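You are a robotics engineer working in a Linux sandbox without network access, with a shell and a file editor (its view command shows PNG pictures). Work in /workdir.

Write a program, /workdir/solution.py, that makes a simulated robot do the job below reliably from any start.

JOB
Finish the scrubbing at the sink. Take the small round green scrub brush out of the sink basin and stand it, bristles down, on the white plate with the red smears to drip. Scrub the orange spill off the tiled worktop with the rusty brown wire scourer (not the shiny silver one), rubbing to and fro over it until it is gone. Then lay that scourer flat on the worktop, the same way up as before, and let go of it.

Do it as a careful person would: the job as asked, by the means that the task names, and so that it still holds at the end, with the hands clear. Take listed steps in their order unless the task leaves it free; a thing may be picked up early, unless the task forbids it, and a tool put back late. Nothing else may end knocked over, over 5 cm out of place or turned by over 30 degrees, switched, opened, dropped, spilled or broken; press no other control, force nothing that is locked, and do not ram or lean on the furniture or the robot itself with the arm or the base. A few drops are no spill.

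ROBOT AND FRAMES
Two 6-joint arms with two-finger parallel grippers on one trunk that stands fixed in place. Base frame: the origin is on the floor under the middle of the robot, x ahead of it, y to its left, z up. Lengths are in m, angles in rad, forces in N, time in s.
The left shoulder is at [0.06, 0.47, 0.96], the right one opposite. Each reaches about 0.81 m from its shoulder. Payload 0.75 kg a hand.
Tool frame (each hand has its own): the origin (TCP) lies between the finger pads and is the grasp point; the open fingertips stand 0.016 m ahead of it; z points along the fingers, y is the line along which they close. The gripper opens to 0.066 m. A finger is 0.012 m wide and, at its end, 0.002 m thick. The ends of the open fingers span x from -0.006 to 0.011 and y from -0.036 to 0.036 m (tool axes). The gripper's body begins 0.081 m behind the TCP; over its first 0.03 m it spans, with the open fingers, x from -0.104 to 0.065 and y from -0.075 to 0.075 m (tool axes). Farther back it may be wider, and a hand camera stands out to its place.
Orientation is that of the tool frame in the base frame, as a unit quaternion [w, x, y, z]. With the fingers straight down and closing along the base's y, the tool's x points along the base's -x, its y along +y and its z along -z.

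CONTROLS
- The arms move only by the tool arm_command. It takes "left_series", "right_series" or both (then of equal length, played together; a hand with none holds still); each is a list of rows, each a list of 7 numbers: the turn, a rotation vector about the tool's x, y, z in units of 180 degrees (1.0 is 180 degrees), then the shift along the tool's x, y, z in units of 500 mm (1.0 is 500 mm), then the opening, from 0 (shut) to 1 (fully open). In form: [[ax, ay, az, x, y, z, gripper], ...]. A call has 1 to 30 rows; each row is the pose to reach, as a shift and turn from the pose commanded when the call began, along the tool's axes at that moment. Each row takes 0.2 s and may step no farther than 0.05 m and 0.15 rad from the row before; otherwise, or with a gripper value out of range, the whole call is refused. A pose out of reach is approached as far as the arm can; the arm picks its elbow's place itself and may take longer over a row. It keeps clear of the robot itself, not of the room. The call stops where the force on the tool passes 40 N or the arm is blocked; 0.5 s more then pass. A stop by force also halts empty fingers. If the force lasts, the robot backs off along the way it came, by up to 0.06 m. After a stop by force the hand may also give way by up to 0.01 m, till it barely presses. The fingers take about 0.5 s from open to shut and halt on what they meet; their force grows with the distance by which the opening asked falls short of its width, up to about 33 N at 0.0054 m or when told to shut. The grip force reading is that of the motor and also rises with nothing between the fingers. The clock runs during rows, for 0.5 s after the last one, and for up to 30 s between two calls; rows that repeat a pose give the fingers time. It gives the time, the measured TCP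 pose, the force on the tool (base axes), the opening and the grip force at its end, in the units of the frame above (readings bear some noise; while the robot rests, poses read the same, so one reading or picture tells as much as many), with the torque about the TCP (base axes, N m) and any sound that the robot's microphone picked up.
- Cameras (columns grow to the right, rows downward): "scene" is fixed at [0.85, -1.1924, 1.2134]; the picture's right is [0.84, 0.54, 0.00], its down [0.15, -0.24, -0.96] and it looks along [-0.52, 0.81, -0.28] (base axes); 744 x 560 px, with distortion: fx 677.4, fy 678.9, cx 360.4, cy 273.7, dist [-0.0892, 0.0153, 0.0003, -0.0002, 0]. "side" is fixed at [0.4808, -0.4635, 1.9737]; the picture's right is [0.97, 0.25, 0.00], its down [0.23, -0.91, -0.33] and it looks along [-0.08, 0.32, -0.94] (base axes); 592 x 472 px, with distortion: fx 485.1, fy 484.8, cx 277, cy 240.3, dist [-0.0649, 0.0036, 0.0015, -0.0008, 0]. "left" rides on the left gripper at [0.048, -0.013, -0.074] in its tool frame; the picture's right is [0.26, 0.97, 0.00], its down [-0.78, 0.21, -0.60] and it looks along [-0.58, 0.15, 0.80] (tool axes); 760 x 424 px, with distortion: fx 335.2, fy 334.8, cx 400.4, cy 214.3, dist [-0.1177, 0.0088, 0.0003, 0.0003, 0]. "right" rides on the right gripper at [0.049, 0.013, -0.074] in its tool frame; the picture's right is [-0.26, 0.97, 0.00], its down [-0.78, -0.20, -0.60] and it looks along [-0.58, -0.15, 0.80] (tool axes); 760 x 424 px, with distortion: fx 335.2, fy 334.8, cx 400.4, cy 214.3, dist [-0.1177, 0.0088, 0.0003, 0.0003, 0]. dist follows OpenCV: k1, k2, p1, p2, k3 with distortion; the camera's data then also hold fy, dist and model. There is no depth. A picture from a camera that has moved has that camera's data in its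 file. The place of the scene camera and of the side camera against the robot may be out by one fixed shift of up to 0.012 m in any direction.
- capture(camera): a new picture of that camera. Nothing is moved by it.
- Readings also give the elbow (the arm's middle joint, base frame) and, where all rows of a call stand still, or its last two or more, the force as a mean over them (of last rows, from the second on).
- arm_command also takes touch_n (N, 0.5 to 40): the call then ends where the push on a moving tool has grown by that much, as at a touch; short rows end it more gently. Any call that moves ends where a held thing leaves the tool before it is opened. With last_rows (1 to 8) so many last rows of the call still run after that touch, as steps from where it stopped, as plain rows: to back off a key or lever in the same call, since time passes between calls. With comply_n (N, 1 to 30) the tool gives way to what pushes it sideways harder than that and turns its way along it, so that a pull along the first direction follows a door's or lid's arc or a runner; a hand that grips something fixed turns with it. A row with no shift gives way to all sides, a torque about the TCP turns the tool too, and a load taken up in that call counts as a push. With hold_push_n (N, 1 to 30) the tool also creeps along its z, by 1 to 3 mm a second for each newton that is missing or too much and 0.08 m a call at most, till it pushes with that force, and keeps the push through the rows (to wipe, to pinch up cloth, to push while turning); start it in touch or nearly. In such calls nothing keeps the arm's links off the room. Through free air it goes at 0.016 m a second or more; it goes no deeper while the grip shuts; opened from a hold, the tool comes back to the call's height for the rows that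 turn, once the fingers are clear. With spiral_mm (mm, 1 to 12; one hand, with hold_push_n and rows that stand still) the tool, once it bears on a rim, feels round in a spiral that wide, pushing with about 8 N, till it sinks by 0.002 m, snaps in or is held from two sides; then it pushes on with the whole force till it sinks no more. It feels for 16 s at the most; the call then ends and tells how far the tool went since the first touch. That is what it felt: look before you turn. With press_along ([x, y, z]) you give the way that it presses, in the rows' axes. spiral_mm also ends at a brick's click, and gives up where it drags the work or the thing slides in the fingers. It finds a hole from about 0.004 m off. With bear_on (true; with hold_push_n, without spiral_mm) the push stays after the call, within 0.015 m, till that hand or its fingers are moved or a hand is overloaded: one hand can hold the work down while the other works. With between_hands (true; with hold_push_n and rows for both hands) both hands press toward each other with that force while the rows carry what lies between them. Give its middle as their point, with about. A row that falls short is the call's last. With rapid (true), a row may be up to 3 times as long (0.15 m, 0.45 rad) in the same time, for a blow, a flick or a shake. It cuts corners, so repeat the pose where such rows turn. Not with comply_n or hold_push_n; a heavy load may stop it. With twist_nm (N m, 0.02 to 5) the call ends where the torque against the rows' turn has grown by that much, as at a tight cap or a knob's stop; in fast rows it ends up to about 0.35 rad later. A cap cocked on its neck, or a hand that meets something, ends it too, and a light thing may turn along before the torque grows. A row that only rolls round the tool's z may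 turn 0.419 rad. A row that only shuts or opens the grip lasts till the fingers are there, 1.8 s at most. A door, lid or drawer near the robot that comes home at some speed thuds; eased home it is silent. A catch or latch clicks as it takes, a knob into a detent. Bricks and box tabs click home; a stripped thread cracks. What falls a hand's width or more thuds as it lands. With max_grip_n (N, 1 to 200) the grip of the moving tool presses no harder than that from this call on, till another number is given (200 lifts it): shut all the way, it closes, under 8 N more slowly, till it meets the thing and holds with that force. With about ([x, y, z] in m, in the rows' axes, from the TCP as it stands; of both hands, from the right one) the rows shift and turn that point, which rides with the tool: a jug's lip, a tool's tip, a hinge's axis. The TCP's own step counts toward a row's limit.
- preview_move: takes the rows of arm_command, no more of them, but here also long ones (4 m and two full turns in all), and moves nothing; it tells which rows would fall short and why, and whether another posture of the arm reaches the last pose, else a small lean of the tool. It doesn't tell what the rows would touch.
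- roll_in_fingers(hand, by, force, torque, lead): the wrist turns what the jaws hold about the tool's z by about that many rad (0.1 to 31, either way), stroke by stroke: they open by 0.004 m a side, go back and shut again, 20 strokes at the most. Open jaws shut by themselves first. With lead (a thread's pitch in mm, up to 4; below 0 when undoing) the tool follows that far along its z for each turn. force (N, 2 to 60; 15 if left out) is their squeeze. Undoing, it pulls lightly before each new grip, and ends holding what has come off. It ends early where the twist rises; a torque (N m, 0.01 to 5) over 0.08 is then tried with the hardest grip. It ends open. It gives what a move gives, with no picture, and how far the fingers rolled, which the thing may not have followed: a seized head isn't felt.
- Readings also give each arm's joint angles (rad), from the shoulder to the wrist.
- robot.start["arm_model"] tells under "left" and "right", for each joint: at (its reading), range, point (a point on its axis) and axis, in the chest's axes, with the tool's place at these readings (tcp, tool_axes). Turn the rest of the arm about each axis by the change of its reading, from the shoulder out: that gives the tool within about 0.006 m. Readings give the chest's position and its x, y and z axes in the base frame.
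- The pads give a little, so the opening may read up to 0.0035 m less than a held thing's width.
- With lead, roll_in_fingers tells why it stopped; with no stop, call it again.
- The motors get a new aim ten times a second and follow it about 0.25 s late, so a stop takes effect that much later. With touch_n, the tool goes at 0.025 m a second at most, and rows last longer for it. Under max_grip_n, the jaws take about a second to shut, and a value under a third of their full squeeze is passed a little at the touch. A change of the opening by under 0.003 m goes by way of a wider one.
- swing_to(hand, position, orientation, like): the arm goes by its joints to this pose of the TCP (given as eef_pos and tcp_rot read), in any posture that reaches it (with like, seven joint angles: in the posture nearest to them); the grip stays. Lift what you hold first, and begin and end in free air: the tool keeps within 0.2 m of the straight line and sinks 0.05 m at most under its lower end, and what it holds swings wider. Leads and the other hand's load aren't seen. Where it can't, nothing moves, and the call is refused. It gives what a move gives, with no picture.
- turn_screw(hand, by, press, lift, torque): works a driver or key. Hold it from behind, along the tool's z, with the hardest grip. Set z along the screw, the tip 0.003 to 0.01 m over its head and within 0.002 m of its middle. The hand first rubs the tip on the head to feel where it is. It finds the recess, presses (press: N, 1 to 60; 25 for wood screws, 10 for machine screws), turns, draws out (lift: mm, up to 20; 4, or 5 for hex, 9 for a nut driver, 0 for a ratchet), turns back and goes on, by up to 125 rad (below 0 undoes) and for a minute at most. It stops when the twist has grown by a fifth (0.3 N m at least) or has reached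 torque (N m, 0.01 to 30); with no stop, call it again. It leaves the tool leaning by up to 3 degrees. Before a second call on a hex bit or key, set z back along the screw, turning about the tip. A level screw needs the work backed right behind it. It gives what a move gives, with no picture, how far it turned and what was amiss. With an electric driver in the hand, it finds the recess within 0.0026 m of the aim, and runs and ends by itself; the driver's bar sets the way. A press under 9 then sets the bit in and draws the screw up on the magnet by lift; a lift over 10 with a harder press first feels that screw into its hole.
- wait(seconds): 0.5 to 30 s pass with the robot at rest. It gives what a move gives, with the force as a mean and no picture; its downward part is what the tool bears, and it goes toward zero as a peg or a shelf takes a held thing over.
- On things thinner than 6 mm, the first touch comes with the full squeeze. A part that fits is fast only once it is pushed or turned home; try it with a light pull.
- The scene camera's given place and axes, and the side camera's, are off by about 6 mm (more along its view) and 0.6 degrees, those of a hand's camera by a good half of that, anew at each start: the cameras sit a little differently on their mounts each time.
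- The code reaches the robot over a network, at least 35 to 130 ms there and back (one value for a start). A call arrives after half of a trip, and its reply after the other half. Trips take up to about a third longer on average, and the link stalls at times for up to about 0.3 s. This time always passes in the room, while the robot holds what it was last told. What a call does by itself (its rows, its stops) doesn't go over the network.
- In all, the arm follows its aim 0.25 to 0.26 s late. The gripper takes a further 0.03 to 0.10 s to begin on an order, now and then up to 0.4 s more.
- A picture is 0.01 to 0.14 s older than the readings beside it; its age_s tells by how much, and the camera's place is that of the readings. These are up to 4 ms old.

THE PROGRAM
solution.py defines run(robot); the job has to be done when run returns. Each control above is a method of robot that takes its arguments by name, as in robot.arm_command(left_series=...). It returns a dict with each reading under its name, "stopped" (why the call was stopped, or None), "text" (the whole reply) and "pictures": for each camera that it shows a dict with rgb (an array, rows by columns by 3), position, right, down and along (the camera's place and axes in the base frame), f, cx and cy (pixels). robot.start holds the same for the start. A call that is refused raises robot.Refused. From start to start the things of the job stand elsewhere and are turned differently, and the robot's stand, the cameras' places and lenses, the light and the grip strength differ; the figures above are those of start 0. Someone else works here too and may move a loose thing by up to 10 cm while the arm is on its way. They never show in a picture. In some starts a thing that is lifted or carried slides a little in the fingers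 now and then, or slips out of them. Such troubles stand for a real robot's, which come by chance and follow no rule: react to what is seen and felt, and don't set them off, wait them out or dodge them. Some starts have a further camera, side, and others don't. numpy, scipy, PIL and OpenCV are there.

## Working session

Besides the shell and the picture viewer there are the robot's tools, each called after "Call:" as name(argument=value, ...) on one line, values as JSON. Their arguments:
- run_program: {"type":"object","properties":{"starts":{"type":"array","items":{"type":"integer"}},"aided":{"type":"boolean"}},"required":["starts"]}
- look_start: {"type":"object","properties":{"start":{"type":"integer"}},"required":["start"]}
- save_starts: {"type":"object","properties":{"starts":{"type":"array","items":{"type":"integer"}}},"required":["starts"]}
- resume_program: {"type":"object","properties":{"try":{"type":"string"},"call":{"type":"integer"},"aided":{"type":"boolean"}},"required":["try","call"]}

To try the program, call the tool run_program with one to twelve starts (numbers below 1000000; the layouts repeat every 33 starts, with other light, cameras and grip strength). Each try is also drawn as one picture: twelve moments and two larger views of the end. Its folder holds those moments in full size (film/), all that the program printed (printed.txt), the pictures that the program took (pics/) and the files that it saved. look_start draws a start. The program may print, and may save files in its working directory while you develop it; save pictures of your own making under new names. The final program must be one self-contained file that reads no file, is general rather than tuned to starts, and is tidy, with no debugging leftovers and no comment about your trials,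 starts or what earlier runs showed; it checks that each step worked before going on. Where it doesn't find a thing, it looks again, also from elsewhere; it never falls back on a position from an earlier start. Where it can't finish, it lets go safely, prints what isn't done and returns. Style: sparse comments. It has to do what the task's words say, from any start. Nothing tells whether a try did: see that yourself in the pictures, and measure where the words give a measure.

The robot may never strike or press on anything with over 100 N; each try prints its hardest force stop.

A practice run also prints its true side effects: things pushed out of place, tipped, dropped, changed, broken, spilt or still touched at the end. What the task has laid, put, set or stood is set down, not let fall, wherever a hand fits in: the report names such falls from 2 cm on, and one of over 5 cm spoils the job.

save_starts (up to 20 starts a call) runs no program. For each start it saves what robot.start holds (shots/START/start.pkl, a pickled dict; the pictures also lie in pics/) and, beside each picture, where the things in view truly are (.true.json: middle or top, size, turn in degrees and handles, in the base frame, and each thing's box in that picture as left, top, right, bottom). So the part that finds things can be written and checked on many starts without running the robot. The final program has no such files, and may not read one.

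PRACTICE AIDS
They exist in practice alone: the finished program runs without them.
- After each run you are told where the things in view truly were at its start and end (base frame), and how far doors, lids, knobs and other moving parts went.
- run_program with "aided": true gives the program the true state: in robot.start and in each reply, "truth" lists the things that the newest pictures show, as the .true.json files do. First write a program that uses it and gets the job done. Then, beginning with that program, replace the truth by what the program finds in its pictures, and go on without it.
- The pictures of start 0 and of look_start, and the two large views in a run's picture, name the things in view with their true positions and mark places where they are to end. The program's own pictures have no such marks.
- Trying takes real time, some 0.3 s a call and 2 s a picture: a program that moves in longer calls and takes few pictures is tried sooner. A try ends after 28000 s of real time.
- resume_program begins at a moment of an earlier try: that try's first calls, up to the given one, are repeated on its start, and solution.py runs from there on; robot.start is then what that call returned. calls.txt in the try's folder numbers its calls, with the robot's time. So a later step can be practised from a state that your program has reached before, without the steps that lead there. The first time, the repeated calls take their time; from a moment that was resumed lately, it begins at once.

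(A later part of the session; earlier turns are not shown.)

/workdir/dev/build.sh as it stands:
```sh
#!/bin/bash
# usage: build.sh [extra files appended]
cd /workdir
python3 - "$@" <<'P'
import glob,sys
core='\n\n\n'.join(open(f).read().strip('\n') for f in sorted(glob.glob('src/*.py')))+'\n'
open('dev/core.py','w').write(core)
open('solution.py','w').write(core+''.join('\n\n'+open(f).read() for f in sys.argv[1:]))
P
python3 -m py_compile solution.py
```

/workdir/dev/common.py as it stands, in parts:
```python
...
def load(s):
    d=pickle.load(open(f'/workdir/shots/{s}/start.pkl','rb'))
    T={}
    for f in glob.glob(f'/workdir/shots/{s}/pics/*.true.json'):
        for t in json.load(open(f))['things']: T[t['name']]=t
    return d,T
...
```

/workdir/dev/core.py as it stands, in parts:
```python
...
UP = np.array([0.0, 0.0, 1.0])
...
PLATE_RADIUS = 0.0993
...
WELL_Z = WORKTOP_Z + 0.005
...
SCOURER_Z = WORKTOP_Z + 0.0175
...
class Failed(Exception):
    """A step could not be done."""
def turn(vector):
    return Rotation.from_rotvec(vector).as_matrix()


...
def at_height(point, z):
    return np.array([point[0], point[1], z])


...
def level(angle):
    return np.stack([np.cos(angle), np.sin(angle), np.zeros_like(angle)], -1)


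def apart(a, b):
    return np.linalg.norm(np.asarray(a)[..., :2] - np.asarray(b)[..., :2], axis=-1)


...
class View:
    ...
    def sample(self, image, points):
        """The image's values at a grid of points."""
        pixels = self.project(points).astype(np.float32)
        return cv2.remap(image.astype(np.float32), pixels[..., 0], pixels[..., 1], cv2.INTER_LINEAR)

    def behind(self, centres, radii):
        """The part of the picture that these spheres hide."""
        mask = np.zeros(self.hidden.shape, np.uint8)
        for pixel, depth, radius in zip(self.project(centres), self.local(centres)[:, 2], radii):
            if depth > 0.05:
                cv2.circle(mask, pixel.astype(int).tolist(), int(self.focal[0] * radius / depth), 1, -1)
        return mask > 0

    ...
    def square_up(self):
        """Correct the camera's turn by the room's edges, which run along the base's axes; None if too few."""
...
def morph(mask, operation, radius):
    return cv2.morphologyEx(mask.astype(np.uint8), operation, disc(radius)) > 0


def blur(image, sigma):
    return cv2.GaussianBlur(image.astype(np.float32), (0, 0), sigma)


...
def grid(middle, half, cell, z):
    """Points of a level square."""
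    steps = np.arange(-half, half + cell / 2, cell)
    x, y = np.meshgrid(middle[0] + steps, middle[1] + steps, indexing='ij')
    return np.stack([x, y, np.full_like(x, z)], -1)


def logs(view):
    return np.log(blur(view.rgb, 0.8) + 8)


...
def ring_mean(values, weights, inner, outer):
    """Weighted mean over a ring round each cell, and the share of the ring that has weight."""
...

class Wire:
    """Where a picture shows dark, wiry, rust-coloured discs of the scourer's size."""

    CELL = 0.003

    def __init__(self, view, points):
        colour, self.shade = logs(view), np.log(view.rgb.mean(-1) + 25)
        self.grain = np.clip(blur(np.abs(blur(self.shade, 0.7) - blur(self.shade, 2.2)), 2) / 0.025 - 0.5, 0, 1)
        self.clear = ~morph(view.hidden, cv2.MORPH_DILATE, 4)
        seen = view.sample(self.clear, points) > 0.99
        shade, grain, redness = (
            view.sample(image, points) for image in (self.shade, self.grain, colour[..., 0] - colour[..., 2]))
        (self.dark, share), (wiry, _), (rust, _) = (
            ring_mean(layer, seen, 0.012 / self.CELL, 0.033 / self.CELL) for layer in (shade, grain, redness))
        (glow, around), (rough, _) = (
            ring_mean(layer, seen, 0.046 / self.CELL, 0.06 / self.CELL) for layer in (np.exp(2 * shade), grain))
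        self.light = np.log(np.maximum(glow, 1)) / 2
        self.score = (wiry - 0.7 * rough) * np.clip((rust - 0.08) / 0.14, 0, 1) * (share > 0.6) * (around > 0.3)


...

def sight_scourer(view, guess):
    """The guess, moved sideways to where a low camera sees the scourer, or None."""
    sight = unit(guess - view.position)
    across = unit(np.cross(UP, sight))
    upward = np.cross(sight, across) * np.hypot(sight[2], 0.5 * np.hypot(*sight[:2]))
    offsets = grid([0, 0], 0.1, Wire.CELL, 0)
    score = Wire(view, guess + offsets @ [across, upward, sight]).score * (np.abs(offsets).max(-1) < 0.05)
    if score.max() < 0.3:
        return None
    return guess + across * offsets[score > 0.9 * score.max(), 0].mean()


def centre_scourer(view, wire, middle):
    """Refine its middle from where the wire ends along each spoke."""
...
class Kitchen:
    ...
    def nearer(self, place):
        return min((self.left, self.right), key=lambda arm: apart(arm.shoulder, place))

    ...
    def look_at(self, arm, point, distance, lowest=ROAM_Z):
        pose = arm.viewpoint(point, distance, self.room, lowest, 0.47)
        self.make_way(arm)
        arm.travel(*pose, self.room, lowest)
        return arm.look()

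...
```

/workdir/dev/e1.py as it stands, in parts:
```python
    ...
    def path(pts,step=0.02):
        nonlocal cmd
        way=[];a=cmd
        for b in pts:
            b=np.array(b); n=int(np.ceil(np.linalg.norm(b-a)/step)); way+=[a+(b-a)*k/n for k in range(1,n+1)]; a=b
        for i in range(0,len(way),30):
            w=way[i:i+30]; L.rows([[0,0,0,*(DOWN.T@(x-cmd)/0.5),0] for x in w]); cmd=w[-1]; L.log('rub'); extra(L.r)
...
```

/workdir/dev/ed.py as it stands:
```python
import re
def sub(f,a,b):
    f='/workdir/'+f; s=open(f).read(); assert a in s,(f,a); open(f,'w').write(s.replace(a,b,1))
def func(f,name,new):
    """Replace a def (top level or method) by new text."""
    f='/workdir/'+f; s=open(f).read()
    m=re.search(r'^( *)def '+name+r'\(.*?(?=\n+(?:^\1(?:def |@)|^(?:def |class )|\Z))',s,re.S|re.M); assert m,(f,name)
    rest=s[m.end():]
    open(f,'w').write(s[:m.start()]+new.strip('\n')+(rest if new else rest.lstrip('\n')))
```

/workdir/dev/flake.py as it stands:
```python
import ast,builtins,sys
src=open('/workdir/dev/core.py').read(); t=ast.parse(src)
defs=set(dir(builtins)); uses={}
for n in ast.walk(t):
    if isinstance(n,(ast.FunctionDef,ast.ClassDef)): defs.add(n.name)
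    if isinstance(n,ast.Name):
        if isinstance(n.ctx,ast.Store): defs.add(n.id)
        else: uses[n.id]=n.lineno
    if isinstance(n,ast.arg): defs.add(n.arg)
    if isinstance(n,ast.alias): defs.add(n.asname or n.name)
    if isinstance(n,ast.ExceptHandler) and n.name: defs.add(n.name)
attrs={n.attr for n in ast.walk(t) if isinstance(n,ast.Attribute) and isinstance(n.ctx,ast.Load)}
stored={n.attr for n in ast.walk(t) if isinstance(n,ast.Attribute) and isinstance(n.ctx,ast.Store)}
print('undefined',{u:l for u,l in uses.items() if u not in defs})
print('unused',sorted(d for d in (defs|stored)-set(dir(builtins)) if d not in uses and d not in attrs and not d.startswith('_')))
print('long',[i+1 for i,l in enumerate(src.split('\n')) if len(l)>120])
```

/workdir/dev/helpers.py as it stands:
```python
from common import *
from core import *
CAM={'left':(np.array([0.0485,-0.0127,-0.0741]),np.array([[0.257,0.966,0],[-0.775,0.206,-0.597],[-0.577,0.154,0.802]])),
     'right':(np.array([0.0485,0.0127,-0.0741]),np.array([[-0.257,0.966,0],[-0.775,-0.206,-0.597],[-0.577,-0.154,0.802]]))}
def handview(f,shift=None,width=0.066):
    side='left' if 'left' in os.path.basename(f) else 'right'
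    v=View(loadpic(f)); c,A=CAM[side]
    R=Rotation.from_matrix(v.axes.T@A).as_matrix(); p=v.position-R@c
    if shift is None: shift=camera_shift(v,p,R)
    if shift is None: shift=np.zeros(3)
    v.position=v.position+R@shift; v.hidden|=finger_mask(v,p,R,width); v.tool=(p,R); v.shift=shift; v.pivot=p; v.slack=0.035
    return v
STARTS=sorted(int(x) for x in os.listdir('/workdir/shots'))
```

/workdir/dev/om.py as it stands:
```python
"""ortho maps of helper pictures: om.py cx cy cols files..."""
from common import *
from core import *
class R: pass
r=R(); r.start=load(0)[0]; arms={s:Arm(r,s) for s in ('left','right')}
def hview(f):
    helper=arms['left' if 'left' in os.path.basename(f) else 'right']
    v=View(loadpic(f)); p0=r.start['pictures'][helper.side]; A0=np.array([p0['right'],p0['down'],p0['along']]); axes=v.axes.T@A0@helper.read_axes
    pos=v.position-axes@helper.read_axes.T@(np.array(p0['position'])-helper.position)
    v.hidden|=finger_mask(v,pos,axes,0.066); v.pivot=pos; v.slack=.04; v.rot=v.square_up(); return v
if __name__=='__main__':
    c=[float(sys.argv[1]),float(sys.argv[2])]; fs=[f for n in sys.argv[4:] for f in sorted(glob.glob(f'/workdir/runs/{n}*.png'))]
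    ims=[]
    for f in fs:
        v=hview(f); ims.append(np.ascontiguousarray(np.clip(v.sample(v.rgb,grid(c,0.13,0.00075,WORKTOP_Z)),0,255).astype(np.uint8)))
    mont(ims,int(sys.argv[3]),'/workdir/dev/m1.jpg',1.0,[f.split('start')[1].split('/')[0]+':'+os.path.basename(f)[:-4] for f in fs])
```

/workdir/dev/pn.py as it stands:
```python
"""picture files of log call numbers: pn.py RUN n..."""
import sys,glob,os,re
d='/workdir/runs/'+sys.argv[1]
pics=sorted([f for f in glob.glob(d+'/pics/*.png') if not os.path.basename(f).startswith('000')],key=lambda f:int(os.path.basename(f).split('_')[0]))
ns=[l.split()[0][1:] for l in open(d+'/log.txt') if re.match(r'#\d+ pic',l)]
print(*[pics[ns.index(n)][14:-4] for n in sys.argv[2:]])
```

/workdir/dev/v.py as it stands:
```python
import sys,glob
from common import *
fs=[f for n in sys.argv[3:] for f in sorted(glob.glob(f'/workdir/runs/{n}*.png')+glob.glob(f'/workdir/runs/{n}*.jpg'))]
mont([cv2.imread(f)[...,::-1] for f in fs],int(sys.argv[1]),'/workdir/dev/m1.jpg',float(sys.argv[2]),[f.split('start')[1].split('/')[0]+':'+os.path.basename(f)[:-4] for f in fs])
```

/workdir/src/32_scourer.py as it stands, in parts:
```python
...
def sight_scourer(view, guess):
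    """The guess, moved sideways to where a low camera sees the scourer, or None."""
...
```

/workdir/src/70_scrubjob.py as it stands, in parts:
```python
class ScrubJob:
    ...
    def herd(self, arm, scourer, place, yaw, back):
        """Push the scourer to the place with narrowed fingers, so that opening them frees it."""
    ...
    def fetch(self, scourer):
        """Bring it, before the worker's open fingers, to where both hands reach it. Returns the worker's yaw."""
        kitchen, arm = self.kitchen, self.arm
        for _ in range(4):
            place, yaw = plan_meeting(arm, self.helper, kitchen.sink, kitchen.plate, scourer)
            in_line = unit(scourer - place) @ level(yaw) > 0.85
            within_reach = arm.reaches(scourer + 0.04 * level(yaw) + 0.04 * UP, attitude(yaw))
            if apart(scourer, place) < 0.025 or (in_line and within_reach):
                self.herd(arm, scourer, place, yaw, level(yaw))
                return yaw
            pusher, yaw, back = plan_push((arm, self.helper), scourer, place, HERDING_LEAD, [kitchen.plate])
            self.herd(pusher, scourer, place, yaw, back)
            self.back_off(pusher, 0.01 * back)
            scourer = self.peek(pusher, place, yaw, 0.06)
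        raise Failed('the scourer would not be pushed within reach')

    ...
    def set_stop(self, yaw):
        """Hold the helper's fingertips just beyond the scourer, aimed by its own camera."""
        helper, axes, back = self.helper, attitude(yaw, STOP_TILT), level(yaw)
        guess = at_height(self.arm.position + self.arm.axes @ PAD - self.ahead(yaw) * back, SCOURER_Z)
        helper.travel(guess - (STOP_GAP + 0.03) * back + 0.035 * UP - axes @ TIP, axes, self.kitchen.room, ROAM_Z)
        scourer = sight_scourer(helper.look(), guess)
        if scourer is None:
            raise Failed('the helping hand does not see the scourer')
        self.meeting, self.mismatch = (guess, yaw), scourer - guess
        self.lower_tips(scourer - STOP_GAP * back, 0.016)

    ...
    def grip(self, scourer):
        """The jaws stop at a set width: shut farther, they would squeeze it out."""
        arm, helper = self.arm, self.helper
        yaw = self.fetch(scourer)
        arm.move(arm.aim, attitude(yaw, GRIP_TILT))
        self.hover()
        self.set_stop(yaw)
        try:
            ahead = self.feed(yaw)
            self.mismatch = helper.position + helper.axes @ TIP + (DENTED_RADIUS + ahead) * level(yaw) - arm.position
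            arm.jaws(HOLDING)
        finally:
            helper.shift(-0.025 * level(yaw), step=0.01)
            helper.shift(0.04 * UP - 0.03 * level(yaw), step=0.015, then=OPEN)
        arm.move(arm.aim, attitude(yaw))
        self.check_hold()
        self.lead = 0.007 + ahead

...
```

```bash
cd /workdir/dev; cp core.py core_old.py; cat > p.py <<'E'
from ed import *
f='src/32_scourer.py'
s=open('/workdir/'+f).read()
a=s.index('class Wire:'); b=s.index('def sight_scourer')
s=s[:a]+'''def tangle(shade):
    """How much a picture varies in all directions at once, which an edge doesn't."""
    down, right = np.gradient(blur(shade, 0.7))
    a, b, c = (blur(product, 2.2) for product in (right * right, right * down, down * down))
    return np.sqrt(np.maximum((a + c) / 2 - np.hypot((a - c) / 2, b), 0))


class Wire:
    """Where a picture shows darkish, wiry, rust-coloured discs of the scourer's size."""

    CELL = 0.003

    def __init__(self, view, points):
        colour, shade = logs(view), np.log(view.rgb.mean(-1) + 25)
        self.grain = np.clip(tangle(shade) / 0.0105 - 0.7, 0, 1)
        self.clear = ~morph(view.hidden, cv2.MORPH_DILATE, 4)
        seen = view.sample(self.clear, points) > 0.99
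        shade, grain, redness = (
            view.sample(image, points) for image in (shade, self.grain, colour[..., 0] - colour[..., 2]))
        (dark, share), (wiry, _), (rust, _) = (
            ring_mean(layer, seen, 0.012 / self.CELL, 0.033 / self.CELL) for layer in (shade, grain, redness))
        (glow, around), (rough, _) = (
            ring_mean(layer, seen, 0.046 / self.CELL, 0.06 / self.CELL) for layer in (np.exp(2 * shade), grain))
        contrast = np.log(np.maximum(glow, 1)) / 2 - dark
        self.score = ((wiry - 0.7 * rough) * np.clip((rust - 0.07) / 0.12, 0, 1) * np.clip(0.4 + 2 * contrast, 0, 1)
                      * (share > 0.6) * (around > 0.3))


def find_scourer(view, guess, reach, z=SCOURER_Z, least=0.45):
    """Its middle, seen lying flat from above, or None."""
    points = grid(guess, reach + 0.05, Wire.CELL, z)
    wire = Wire(view, points)
    score = wire.score * (apart(points, guess) < reach)
    if score.max() < least:
        return None
    return centre_scourer(view, np.where(wire.clear, wire.grain, np.nan), points[score == score.max()][0])


'''+s[b:]
open('/workdir/'+f,'w').write(s)
E
python3 p.py; cd ..; dev/build.sh; cd dev; cat > ds6.py <<'E'
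from helpers import *
import core_old,re
from multiprocessing import Pool
cv2.setNumThreads(1); np.set_printoptions(suppress=True,linewidth=200,precision=1)
pat=re.compile(r'#\d+ ([lr]) n(\d+) t\S+ (\[.*?\]) <y(\S+) t(\S+) ')
def one(d):
    pics=sorted([f for f in glob.glob(d+'/pics/*.png') if not os.path.basename(f).startswith('000')],key=lambda f:int(os.path.basename(f).split('_')[0]))
    L=open(d+'/log.txt').read().split('\n'); k=-1; on=False; R=[]
    for i,l in enumerate(L):
        if l.startswith('>> feed'): on=True; yaw=float(l.split()[-1])
        if '== feed' in l or '!! feed' in l: on=False
        if re.match(r'#\d+ pic',l):
            k+=1; m=re.match(r"#\d+ pic ([lr]).*'worn rusty', (\[.*?\])",l)
            if on and m:
                S=np.array(eval(m[2])); v=handview(pics[k],np.zeros(3)); p=v.tool[0]
                r=[f(v,p,0.06) for f in (core_old.find_scourer,find_scourer)]
                R.append(np.r_[((p-S)@turn(UP*yaw))[0],*[((x-S)@turn(UP*yaw))[:2] if x is not None else [np.nan]*2 for x in r]]*1e3)
    R=np.array(R); o=[]
    A=np.c_[np.ones(len(R)),R[:,0]-np.percentile(R[:,0],15)]
    for c in range(1,5):
        ok=np.isfinite(R[:,c]); w=np.linalg.lstsq(A[ok],R[ok,c],rcond=None)[0]; e=R[ok,c]-A[ok]@w
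        o.append('%5.1f sl%5.2f sd%.1f mx%.0f'%(w[0],w[1],e.std(),abs(e).max())+(' miss%d'%(~ok).sum() if c%2==0 else ''))
    return d[-3:],len(R),' | '.join(o)
if __name__=='__main__':
    for r in Pool(2).map(one,sorted(glob.glob('/workdir/runs/071*'))): print(*r)
E
python3 ds6.py
```

```text
109 32   1.9 sl-0.17 sd1.2 mx3 |   5.4 sl-0.00 sd1.0 mx2 miss0 |   2.3 sl-0.22 sd1.9 mx4 |   5.6 sl-0.03 sd1.3 mx2 miss0
114 32   4.9 sl-0.06 sd1.9 mx5 |  -0.9 sl 0.09 sd0.6 mx2 miss0 |   5.7 sl-0.10 sd2.2 mx4 |  -0.6 sl 0.07 sd0.4 mx1 miss0
125 23   8.2 sl-0.13 sd1.3 mx2 |  -1.3 sl 0.07 sd0.6 mx1 miss0 |   8.9 sl-0.17 sd1.3 mx2 |  -1.1 sl 0.03 sd0.4 mx1 miss0
129 51   0.7 sl-0.14 sd1.4 mx3 |   2.3 sl-0.12 sd0.7 mx2 miss0 |   2.0 sl-0.18 sd1.8 mx4 |   2.6 sl-0.11 sd0.7 mx2 miss0
130 45   1.2 sl-0.21 sd2.1 mx4 |   2.5 sl 0.03 sd0.8 mx2 miss0 |   2.7 sl-0.27 sd2.7 mx5 |   2.8 sl 0.03 sd0.8 mx2 miss0
131 40  10.3 sl-0.29 sd1.6 mx4 |  -5.2 sl 0.00 sd1.2 mx3 miss0 |  12.3 sl-0.36 sd1.9 mx4 |  -4.4 sl-0.01 sd1.2 mx2 miss0
132 32   5.3 sl-0.04 sd1.4 mx3 |  -7.2 sl-0.14 sd0.8 mx2 miss0 |   6.3 sl-0.08 sd1.8 mx4 |  -7.2 sl-0.14 sd0.7 mx1 miss0
133 30   3.1 sl-0.22 sd0.8 mx2 |   0.7 sl 0.02 sd1.1 mx2 miss0 |   3.0 sl-0.24 sd1.5 mx3 |   0.9 sl-0.02 sd1.3 mx2 miss0
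134 40   1.9 sl-0.09 sd1.0 mx3 |   1.1 sl-0.01 sd1.0 mx5 miss0 |   3.1 sl-0.12 sd1.3 mx3 |   1.4 sl 0.00 sd1.0 mx5 miss0
136 30   6.5 sl-0.19 sd1.3 mx3 |   5.4 sl 0.02 sd1.1 mx2 miss0 |   7.3 sl-0.23 sd1.9 mx4 |   5.7 sl-0.01 sd1.2 mx2 miss0
```

```bash
cd /workdir/dev; sed -i 's/self.clear = ~morph(view.hidden, cv2.MORPH_DILATE, 4)/self.clear = ~morph(view.hidden, cv2.MORPH_DILATE, 6)/' ../src/32_scourer.py; (cd ..; dev/build.sh); python3 ds6.py | cut -d'|' -f3,4; cat > ds7.py <<'E'
from helpers import *
import core_old,core,re
cv2.setNumThreads(1); np.set_printoptions(suppress=True,linewidth=200,precision=2)
best={}
for M in (core_old,core):
    def wrap(M=M):
        i=M.Wire.__init__
        def f(s,*a): i(s,*a); best[M]=s.score[17:-17,17:-17].max()
        M.Wire.__init__=f
    wrap()
R=[]
for d in sorted(glob.glob('/workdir/runs/0[3-7]*')):
    if not os.path.exists(d+'/log.txt'): continue
    pics=sorted([f for f in glob.glob(d+'/pics/*.png') if not os.path.basename(f).startswith('000')],key=lambda f:int(os.path.basename(f).split('_')[0]))
    L=open(d+'/log.txt').read().split('\n'); k=-1; n=0
    if sum(bool(re.match(r'#\d+ pic',l)) for l in L)!=len(pics): continue
    for i,l in enumerate(L):
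        if re.match(r'#\d+ pic',l):
            k+=1
            if 'sight_scourer [' in L[i+1] and n<3:
                n+=1; S=np.array(eval(L[i+1].split('sight_scourer')[1])); v=handview(pics[k],np.zeros(3))
                r=[M.sight_scourer(v,S+[0.01,0,0]) for M in (core_old,core)]
                R.append([int(d.split('start')[1]),best[core_old],best[core],apart(*r)*1e3 if all(x is not None for x in r) else -1])
R=np.array(R); print(len(R),np.percentile(R[:,1:],[0,10,50,90,100],axis=0),R[np.argsort(R[:,2])[:4]])
E
python3 ds7.py
```

```text
   2.4 sl-0.22 sd1.8 mx4 |   5.5 sl-0.03 sd1.3 mx2 miss0
   5.6 sl-0.10 sd2.2 mx4 |  -0.6 sl 0.07 sd0.5 mx1 miss0
   8.9 sl-0.17 sd1.3 mx2 |  -1.1 sl 0.03 sd0.4 mx1 miss0
   2.0 sl-0.19 sd1.8 mx4 |   2.6 sl-0.11 sd0.7 mx2 miss0
   2.7 sl-0.27 sd2.7 mx5 |   2.9 sl 0.02 sd0.7 mx2 miss0
  12.2 sl-0.36 sd1.9 mx4 |  -4.3 sl-0.01 sd1.3 mx3 miss0
   6.3 sl-0.08 sd1.8 mx4 |  -7.2 sl-0.14 sd0.7 mx1 miss0
   2.9 sl-0.24 sd1.4 mx3 |   1.0 sl-0.02 sd1.3 mx2 miss0
   3.2 sl-0.12 sd1.3 mx3 |   1.4 sl-0.00 sd1.1 mx5 miss0
   7.3 sl-0.23 sd1.9 mx3 |   5.7 sl-0.01 sd1.2 mx3 miss0
112 [[0.62 0.71 0.  ]
 [0.67 0.75 0.1 ]
 [0.72 0.8  0.65]
 [0.75 0.83 2.54]
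 [0.78 0.87 3.16]] [[120.     0.65   0.71   0.09]
 [129.     0.62   0.71   0.61]
 [133.     0.68   0.72   3.16]
 [133.     0.7    0.72   2.3 ]]
```

```bash
cd /workdir/dev; sed -i 's/self.clear = ~morph(view.hidden, cv2.MORPH_DILATE, 6)/self.clear = ~morph(view.hidden, cv2.MORPH_DILATE, 4)/' ../src/32_scourer.py; (cd ..; dev/build.sh); cat > t.py <<'E'
from helpers import *
import subprocess
np.set_printoptions(suppress=True,linewidth=200,precision=2)
def width(v,m):
    pts=grid(m,0.05,0.002,SCOURER_Z); w=Wire(v,grid(m,0.07,0.003,SCOURER_Z))
    sp=level(np.linspace(0,2*np.pi,24,endpoint=False))[:,None]*np.arange(0,0.045,0.001)[:,None]
    L=(v.sample(np.maximum(w.grain,~w.clear),m+sp)>0.3)
    r=L.sum(1); return w.score.max(),(r[:12]+r[12:]).min(),(r[:12]+r[12:]).max()
for n in subprocess.check_output('python3 pn.py 070_start131 143 145 147 149 159 161',shell=True,text=True).split():
    v=handview('/workdir/runs/'+n+'.png'); v.square_up(); m=find_scourer(v,[.29,0],0.1,least=0.2); print(n,width(v,m))
R=[]
for x in pickle.load(open('ds.pkl','rb')):
    if x['dist']>0.24:
        v=handview(x['f']); m=find_scourer(v,x['S'],0.06)
        if m is not None: R.append([x['start'],*width(v,m)])
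R=np.array(R); print(np.percentile(R[:,1:],[0,2,10,50,100],axis=0)); print(R[np.argsort(R[:,2])[:4]])
E
python3 t.py
```

```text
070_start131/pics/170_right (np.float32(0.89896846), np.int64(68), np.int64(85))
070_start131/pics/172_right (np.float32(0.7903286), np.int64(60), np.int64(82))
070_start131/pics/175_right (np.float32(0.95082164), np.int64(73), np.int64(90))
070_start131/pics/177_right (np.float32(0.81257355), np.int64(58), np.int64(88))
070_start131/pics/188_right (np.float32(0.78664887), np.int64(65), np.int64(90))
070_start131/pics/190_right (np.float32(0.82031804), np.int64(56), np.int64(87))
[[ 0.76  0.   37.  ]
 [ 0.84 47.   78.36]
 [ 0.9  76.8  86.  ]
 [ 0.96 82.   90.  ]
 [ 1.   90.   90.  ]]
[[129.     0.76   0.    37.  ]
 [118.     0.82   5.    41.  ]
 [120.     0.96  35.    44.  ]
 [120.     0.96  36.    44.  ]]
```

```bash
cd /workdir; cat src/31_white.py src/33_spill.py
```

```text
def grid(middle, half, cell, z):
    """Points of a level square."""
    steps = np.arange(-half, half + cell / 2, cell)
    x, y = np.meshgrid(middle[0] + steps, middle[1] + steps, indexing='ij')
    return np.stack([x, y, np.full_like(x, z)], -1)


def logs(view):
    return np.log(blur(view.rgb, 0.8) + 8)


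class WhiteEdge:
    """The level outline of a white thing, as points with outward normals."""

    def __init__(self, points, normals, z, inner, reach, possible):
        self.points, self.normals = np.c_[points, np.full(len(points), z)], np.c_[normals, np.zeros(len(points))]
        self.inner = np.c_[inner, np.full(len(inner), z)]
        self.reach, self.possible = reach, possible

    def search(self, view, whiteness, guess):
        """The place near the guess where the outline best parts white from darker."""
        band = 0.013
        places = grid(guess, self.reach, 0.008, 0).reshape(-1, 1, 3)
        within = view.sample(whiteness, places + self.points - band * self.normals)
        without = view.sample(whiteness, places + self.points + band * self.normals)
        inner = view.sample(whiteness, places + self.inner)
        steps = np.where((within > 0) & (without > 0), np.clip((within - without) / 0.12 - 0.3, -1, 1), 0)
        dark = np.where(inner > 0, np.clip((np.nanpercentile(whiteness, 98) - inner - 0.15) / 0.3, 0, 1), 0)
        return places[np.argmax(steps.mean(1) - dark.mean(1) + self.possible(places[:, 0])), 0]

    def locate(self, view, guess):
        """Its place (x, y) and the share of its outline that was seen there."""
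        offsets = np.linspace(-0.024, 0.024, 49)
        whiteness = logs(view).min(-1)
        whiteness[morph(view.hidden, cv2.MORPH_DILATE, 4)] = np.nan
        for blob in green_blobs(view):
            whiteness[morph(blob, cv2.MORPH_DILATE, min(0.3 * np.sqrt(blob.sum()), 25))] = np.nan
        state, share = np.r_[self.search(view, whiteness, guess)[:2], np.zeros(4)], 0.0

        def apparent(state):
            true = self.points + [state[0], state[1], state[2]]
            return view.pivot + (true - view.pivot) @ turn(state[3:]).T

        for spread in (0.02, 0.01, 0.005):
            points = apparent(state)
            profile = view.sample(whiteness, points[:, None] + self.normals[:, None] * offsets[:, None])
            profile[profile < 2] = np.nan
            drop = np.nan_to_num(profile[:, :-4] - profile[:, 4:])
            pick = np.argmax(np.sqrt(np.maximum(drop, 0)) * np.exp(-0.5 * (offsets[2:-2] / spread) ** 2), axis=1)
            seen = drop[np.arange(len(pick)), pick] > 0.06
            if seen.sum() < 8:
                return state[:2], 0.0
            edge = points + self.normals * offsets[2:-2][pick, None]
            fit = least_squares(lambda s: np.r_[((apparent(s) - edge) * self.normals).sum(1)[seen] / 0.002,
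                                                s[2] / 0.003, s[3:] / view.slack * 1.5],
                                state, loss='cauchy', f_scale=1.5, x_scale=0.01)
            state, share = fit.x, (np.abs(fit.fun[:-4]) < 1.5).sum() / len(points)
        return state[:2], share


def plate_edge(sink):
    ring = heading(np.linspace(0, 2 * np.pi, 60, endpoint=False))
    return WhiteEdge(ring * PLATE_RADIUS, ring, WORKTOP_Z + PLATE_HEIGHT, np.r_[ring[::4] * 0.075, ring[::8] * 0.04],
                     0.16, lambda places: sink.margin(places) > 0.03)


def sink_edge():
    radius = 0.03
    run, arc = np.arange(radius, 0.3, 0.01)[:, None], heading(np.linspace(np.pi / 2, np.pi, 8))
    points = np.r_[run * [1, 0], arc * radius + [radius, -radius], run * [0, -1]]
    normals = np.r_[np.tile([0, 1], (len(run), 1)), arc, np.tile([-1, 0], (len(run), 1))]
    return WhiteEdge(points, normals, RIM_Z - 0.004, (points - 0.025 * normals)[::3],
                     0.33, lambda places: places[:, 0] > 0.2)
def yellow_map(view, points):
    """How yellow the worktop is at a grid of points, and where that was seen."""
    colour = logs(view)
    yellow = view.sample(colour[..., 1] - colour[..., 2], points)
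    red = view.sample(colour[..., 0] - colour[..., 1], points)
    seen = view.sample(~morph(view.hidden, cv2.MORPH_DILATE, 4), points) > 0.99
    return np.where(seen, np.minimum(blur(yellow, 0.7), 3 * red), 0), seen


class Spill:
    """The broadest patch of orange on the worktop near the plate."""

    CELL = 0.002

    def __init__(self, view, plate):
        self.first_plate = plate
        self.points = grid(plate, 0.3, self.CELL, WORKTOP_Z)
        yellow, seen = yellow_map(view, self.points)
        body = cv2.erode(cv2.medianBlur(yellow, 5), disc(0.018 / self.CELL), borderValue=0)
        peak = np.unravel_index(np.argmax(body), body.shape)
        distance = apart(self.points, self.points[peak])
        self.surround = (distance > 0.09) & (distance < 0.16)
        yellow -= np.median(np.r_[0, yellow[seen & self.surround]])
        self.contrast = np.median(yellow[distance < 0.018])
        wet = morph(yellow > 0.5 * self.contrast, cv2.MORPH_OPEN, 1)
        self.dirty = self.ever_dirty = next((blob for blob in blobs(wet, 1) if blob[peak]), distance < 0.018)
        self.middle = self.cells.mean(0)
        self.found = self.contrast > 0.08
        self.whole = seen[self.near(self.dirty, 0.006)].all()

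    @property
    def cells(self):
        return self.points[self.dirty][:, :2]

    @property
    def gone(self):
        return self.dirty.sum() * self.CELL ** 2 < SPECK

    def near(self, mask, distance):
        return morph(mask, cv2.MORPH_DILATE, distance / self.CELL)

    def gap(self, plate):
        return apart(self.cells, plate).min(initial=1) - PLATE_RADIUS

    def review(self, view, plate):
        """Update what is in sight, which is returned; the spill may have been thinned or pushed aside."""
        yellow, seen = yellow_map(view, self.points)
        yellow -= np.median(np.r_[0, yellow[seen & self.surround]])
        pale, strong = (morph(yellow > share * self.contrast, cv2.MORPH_OPEN, 1) for share in (0.3, 0.48))
        seen &= apart(self.points, plate) > PLATE_RADIUS
        wet = (pale & self.near(self.dirty, 0.01)) | (strong & self.near(self.ever_dirty, 0.025))
        self.dirty = np.where(seen, wet, self.dirty)
        self.ever_dirty = self.ever_dirty | self.dirty
        return seen
```

```bash
cd /workdir/dev; cat > p.py <<'E'
from ed import *
f='src/70_scrubjob.py'
func(f,'seek','''
    def spot(self, place, reach):
        kitchen = self.kitchen
        view = kitchen.look_at(kitchen.nearer(place), at_height(place, SCOURER_Z), 0.32)
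        view.hidden |= view.behind([at_height(kitchen.plate, WELL_Z)], [0.8 * PLATE_RADIUS])
        return find_scourer(view, place, reach, least=0.62)

    def seek(self, expected):
        around = [[-0.01, 0.35], [0.1, 0.35], [-0.04, 0.15], [-0.01, 0.5], [-0.06, 0.3], [0.06, 0.2], [0.25, 0.4]]
        for place in [*expected, *(self.kitchen.sink.corner + around)]:
            scourer = self.spot(place, 0.22)
            if scourer is not None and apart(scourer, place) > 0.12:
                scourer = self.spot(scourer, 0.06)
            if scourer is not None:
                return scourer
        raise Failed('the rusty scourer was not found')
''')
sub(f,'''                self.herd(arm, scourer, place, yaw, level(yaw))
                return yaw
''','''                self.herd(arm, scourer, place, yaw, level(yaw))
                return place, yaw
''')
sub(f,'''to where both hands reach it. Returns the worker's yaw."""''','''to where both hands reach it. Returns the place and the yaw."""''')
sub(f,"        yaw = self.fetch(scourer)\n","        place, yaw = self.fetch(scourer)\n")
sub(f,"        self.set_stop(yaw)\n","        self.set_stop(yaw)\n        self.meeting = place + 0.01 * level(yaw), yaw\n")
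sub(f,"self.meeting, self.mismatch = (guess, yaw), scourer - guess","self.mismatch = scourer - guess")
E
python3 p.py; cd ..; dev/build.sh; python3 dev/flake.py; grep -n "pic\|!!\|find_brush" runs/056_start137/log.txt | tail -32 | cut -c1-110 | sed "s/('worn.*//"
```

```text
undefined {}
unused []
long []
102:   == find_brush Brush{middle=[0.4651, -0.015, 0.9428] yaw=0.4554 axes=<y26 t-180 l0> axis=[0.002, -0.0046
112:>> pick left Brush{middle=[0.4651, -0.015, 0.9428] yaw=0.4554 axes=<y26 t-180 l0> axis=[0.002, -0.0046, 1.
115:#44 pic left ('palm scrub', [0.466, -0.014, 0.942], 29.0, 0) 
116:   == find_brush Brush{middle=[0.4661, -0.0137, 0.9395] yaw=0.4868 axes=<y28 t-179 l0> axis=[-0.0074, -0.0
120:#48 pic left ('palm scrub', [0.466, -0.014, 0.942], 29.0, 0) 
121:   == find_brush Brush{middle=[0.4648, -0.0137, 0.9391] yaw=0.5411 axes=<y31 t180 l-0> axis=[0.0004, 0.004
125:#52 pic left ('palm scrub', [0.466, -0.014, 0.942], 29.0, 0) 
126:   == find_brush Brush{middle=[0.4652, -0.0131, 0.9392] yaw=0.5079 axes=<y29 t-179 l0> axis=[-0.0057, -0.0
131:   == pick <y-30 t35 l0>
134:!! carry the left hand lost what it held
143:#61 pic left ('palm scrub', [0.411, 0.117, 0.93], 28.0, 167) 
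145:   == find_brush None
148:#62 pic side ('palm scrub', [0.411, 0.117, 0.93], 28.0, 167) 
151:#63 pic scene ('palm scrub', [0.411, 0.117, 0.93], 28.0, 167) 
156:#65 pic left ('palm scrub', [0.411, 0.117, 0.93], 28.0, 167) 
158:   == find_brush None
165:#68 pic right ('palm scrub', [0.411, 0.117, 0.93], 28.0, 167) 
167:   == find_brush None
172:#70 pic right ('palm scrub', [0.411, 0.117, 0.93], 28.0, 167) 
174:   == find_brush None
179:#72 pic right ('palm scrub', [0.411, 0.117, 0.93], 28.0, 167) 
181:   == find_brush None
186:#74 pic right ('palm scrub', [0.411, 0.117, 0.93], 28.0, 167) 
188:   == find_brush None
195:#77 pic left ('palm scrub', [0.411, 0.117, 0.93], 28.0, 167) 
197:   == find_brush None
202:#79 pic left ('palm scrub', [0.411, 0.117, 0.93], 28.0, 167) 
204:   == find_brush None
209:#81 pic left ('palm scrub', [0.411, 0.117, 0.93], 28.0, 167) 
211:   == find_brush None
214:!! seek the brush was not found
215:!! do the brush was not found
```

```bash
cd /workdir/dev; python3 v.py 3 0.6 $(python3 pn.py 056_start137 61 65 68 77 79 81)
```

```text
(no output)
```

View /workdir/dev/m1.jpg

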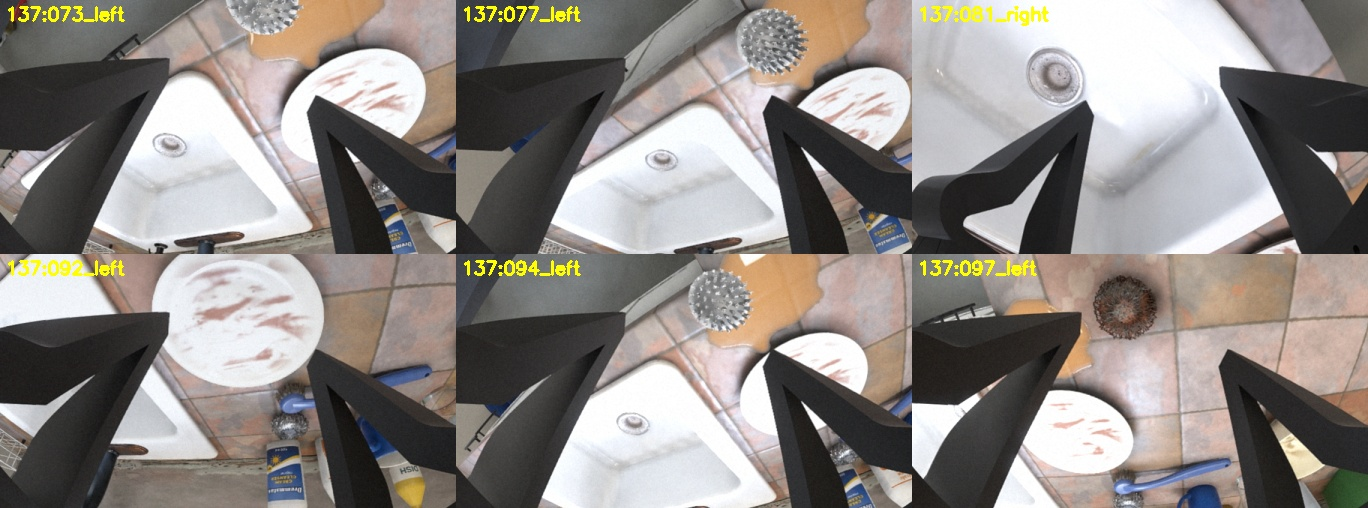

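```bash
cd /workdir; dev/build.sh dev/dbg.py; python3 -c "import solution"; cat dev/fin.py
```

```text
"""ortho maps of the last lookout picture of runs: fin.py cols RUNprefix..."""
from om import *
import json
ims=[];names=[]
for d in [d for n in sys.argv[2:] for d in sorted(glob.glob(f'/workdir/runs/{n}*'))]:
    s=int(d.split('start')[1])%33
    P=(0.55,-0.08) if s in (0,2,3,6,7,11,13,18,19,21,28,29,30,31,32) else (0.55,0.12) if s in (1,8,9,12,14,17,20,22,24) else (0.55,0.17) if s in (10,16,25) else (0.55,0.22) if s in (4,26,27) else (0.6,0.17)
    helper='left' if P[1]<0 else 'right'
    f=sorted(glob.glob(d+f'/pics/*_{helper}.png'))[-1]
    v=hview(f); ims.append(np.ascontiguousarray(np.clip(v.sample(v.rgb,grid([P[0]-0.145,P[1]],0.105,0.0008,WORKTOP_Z)),0,255).astype(np.uint8)))
    names.append(d.split('start')[1]+':'+os.path.basename(f)[:-4])
mont(ims,int(sys.argv[1]),'/workdir/dev/m1.jpg',1.0,names)
```

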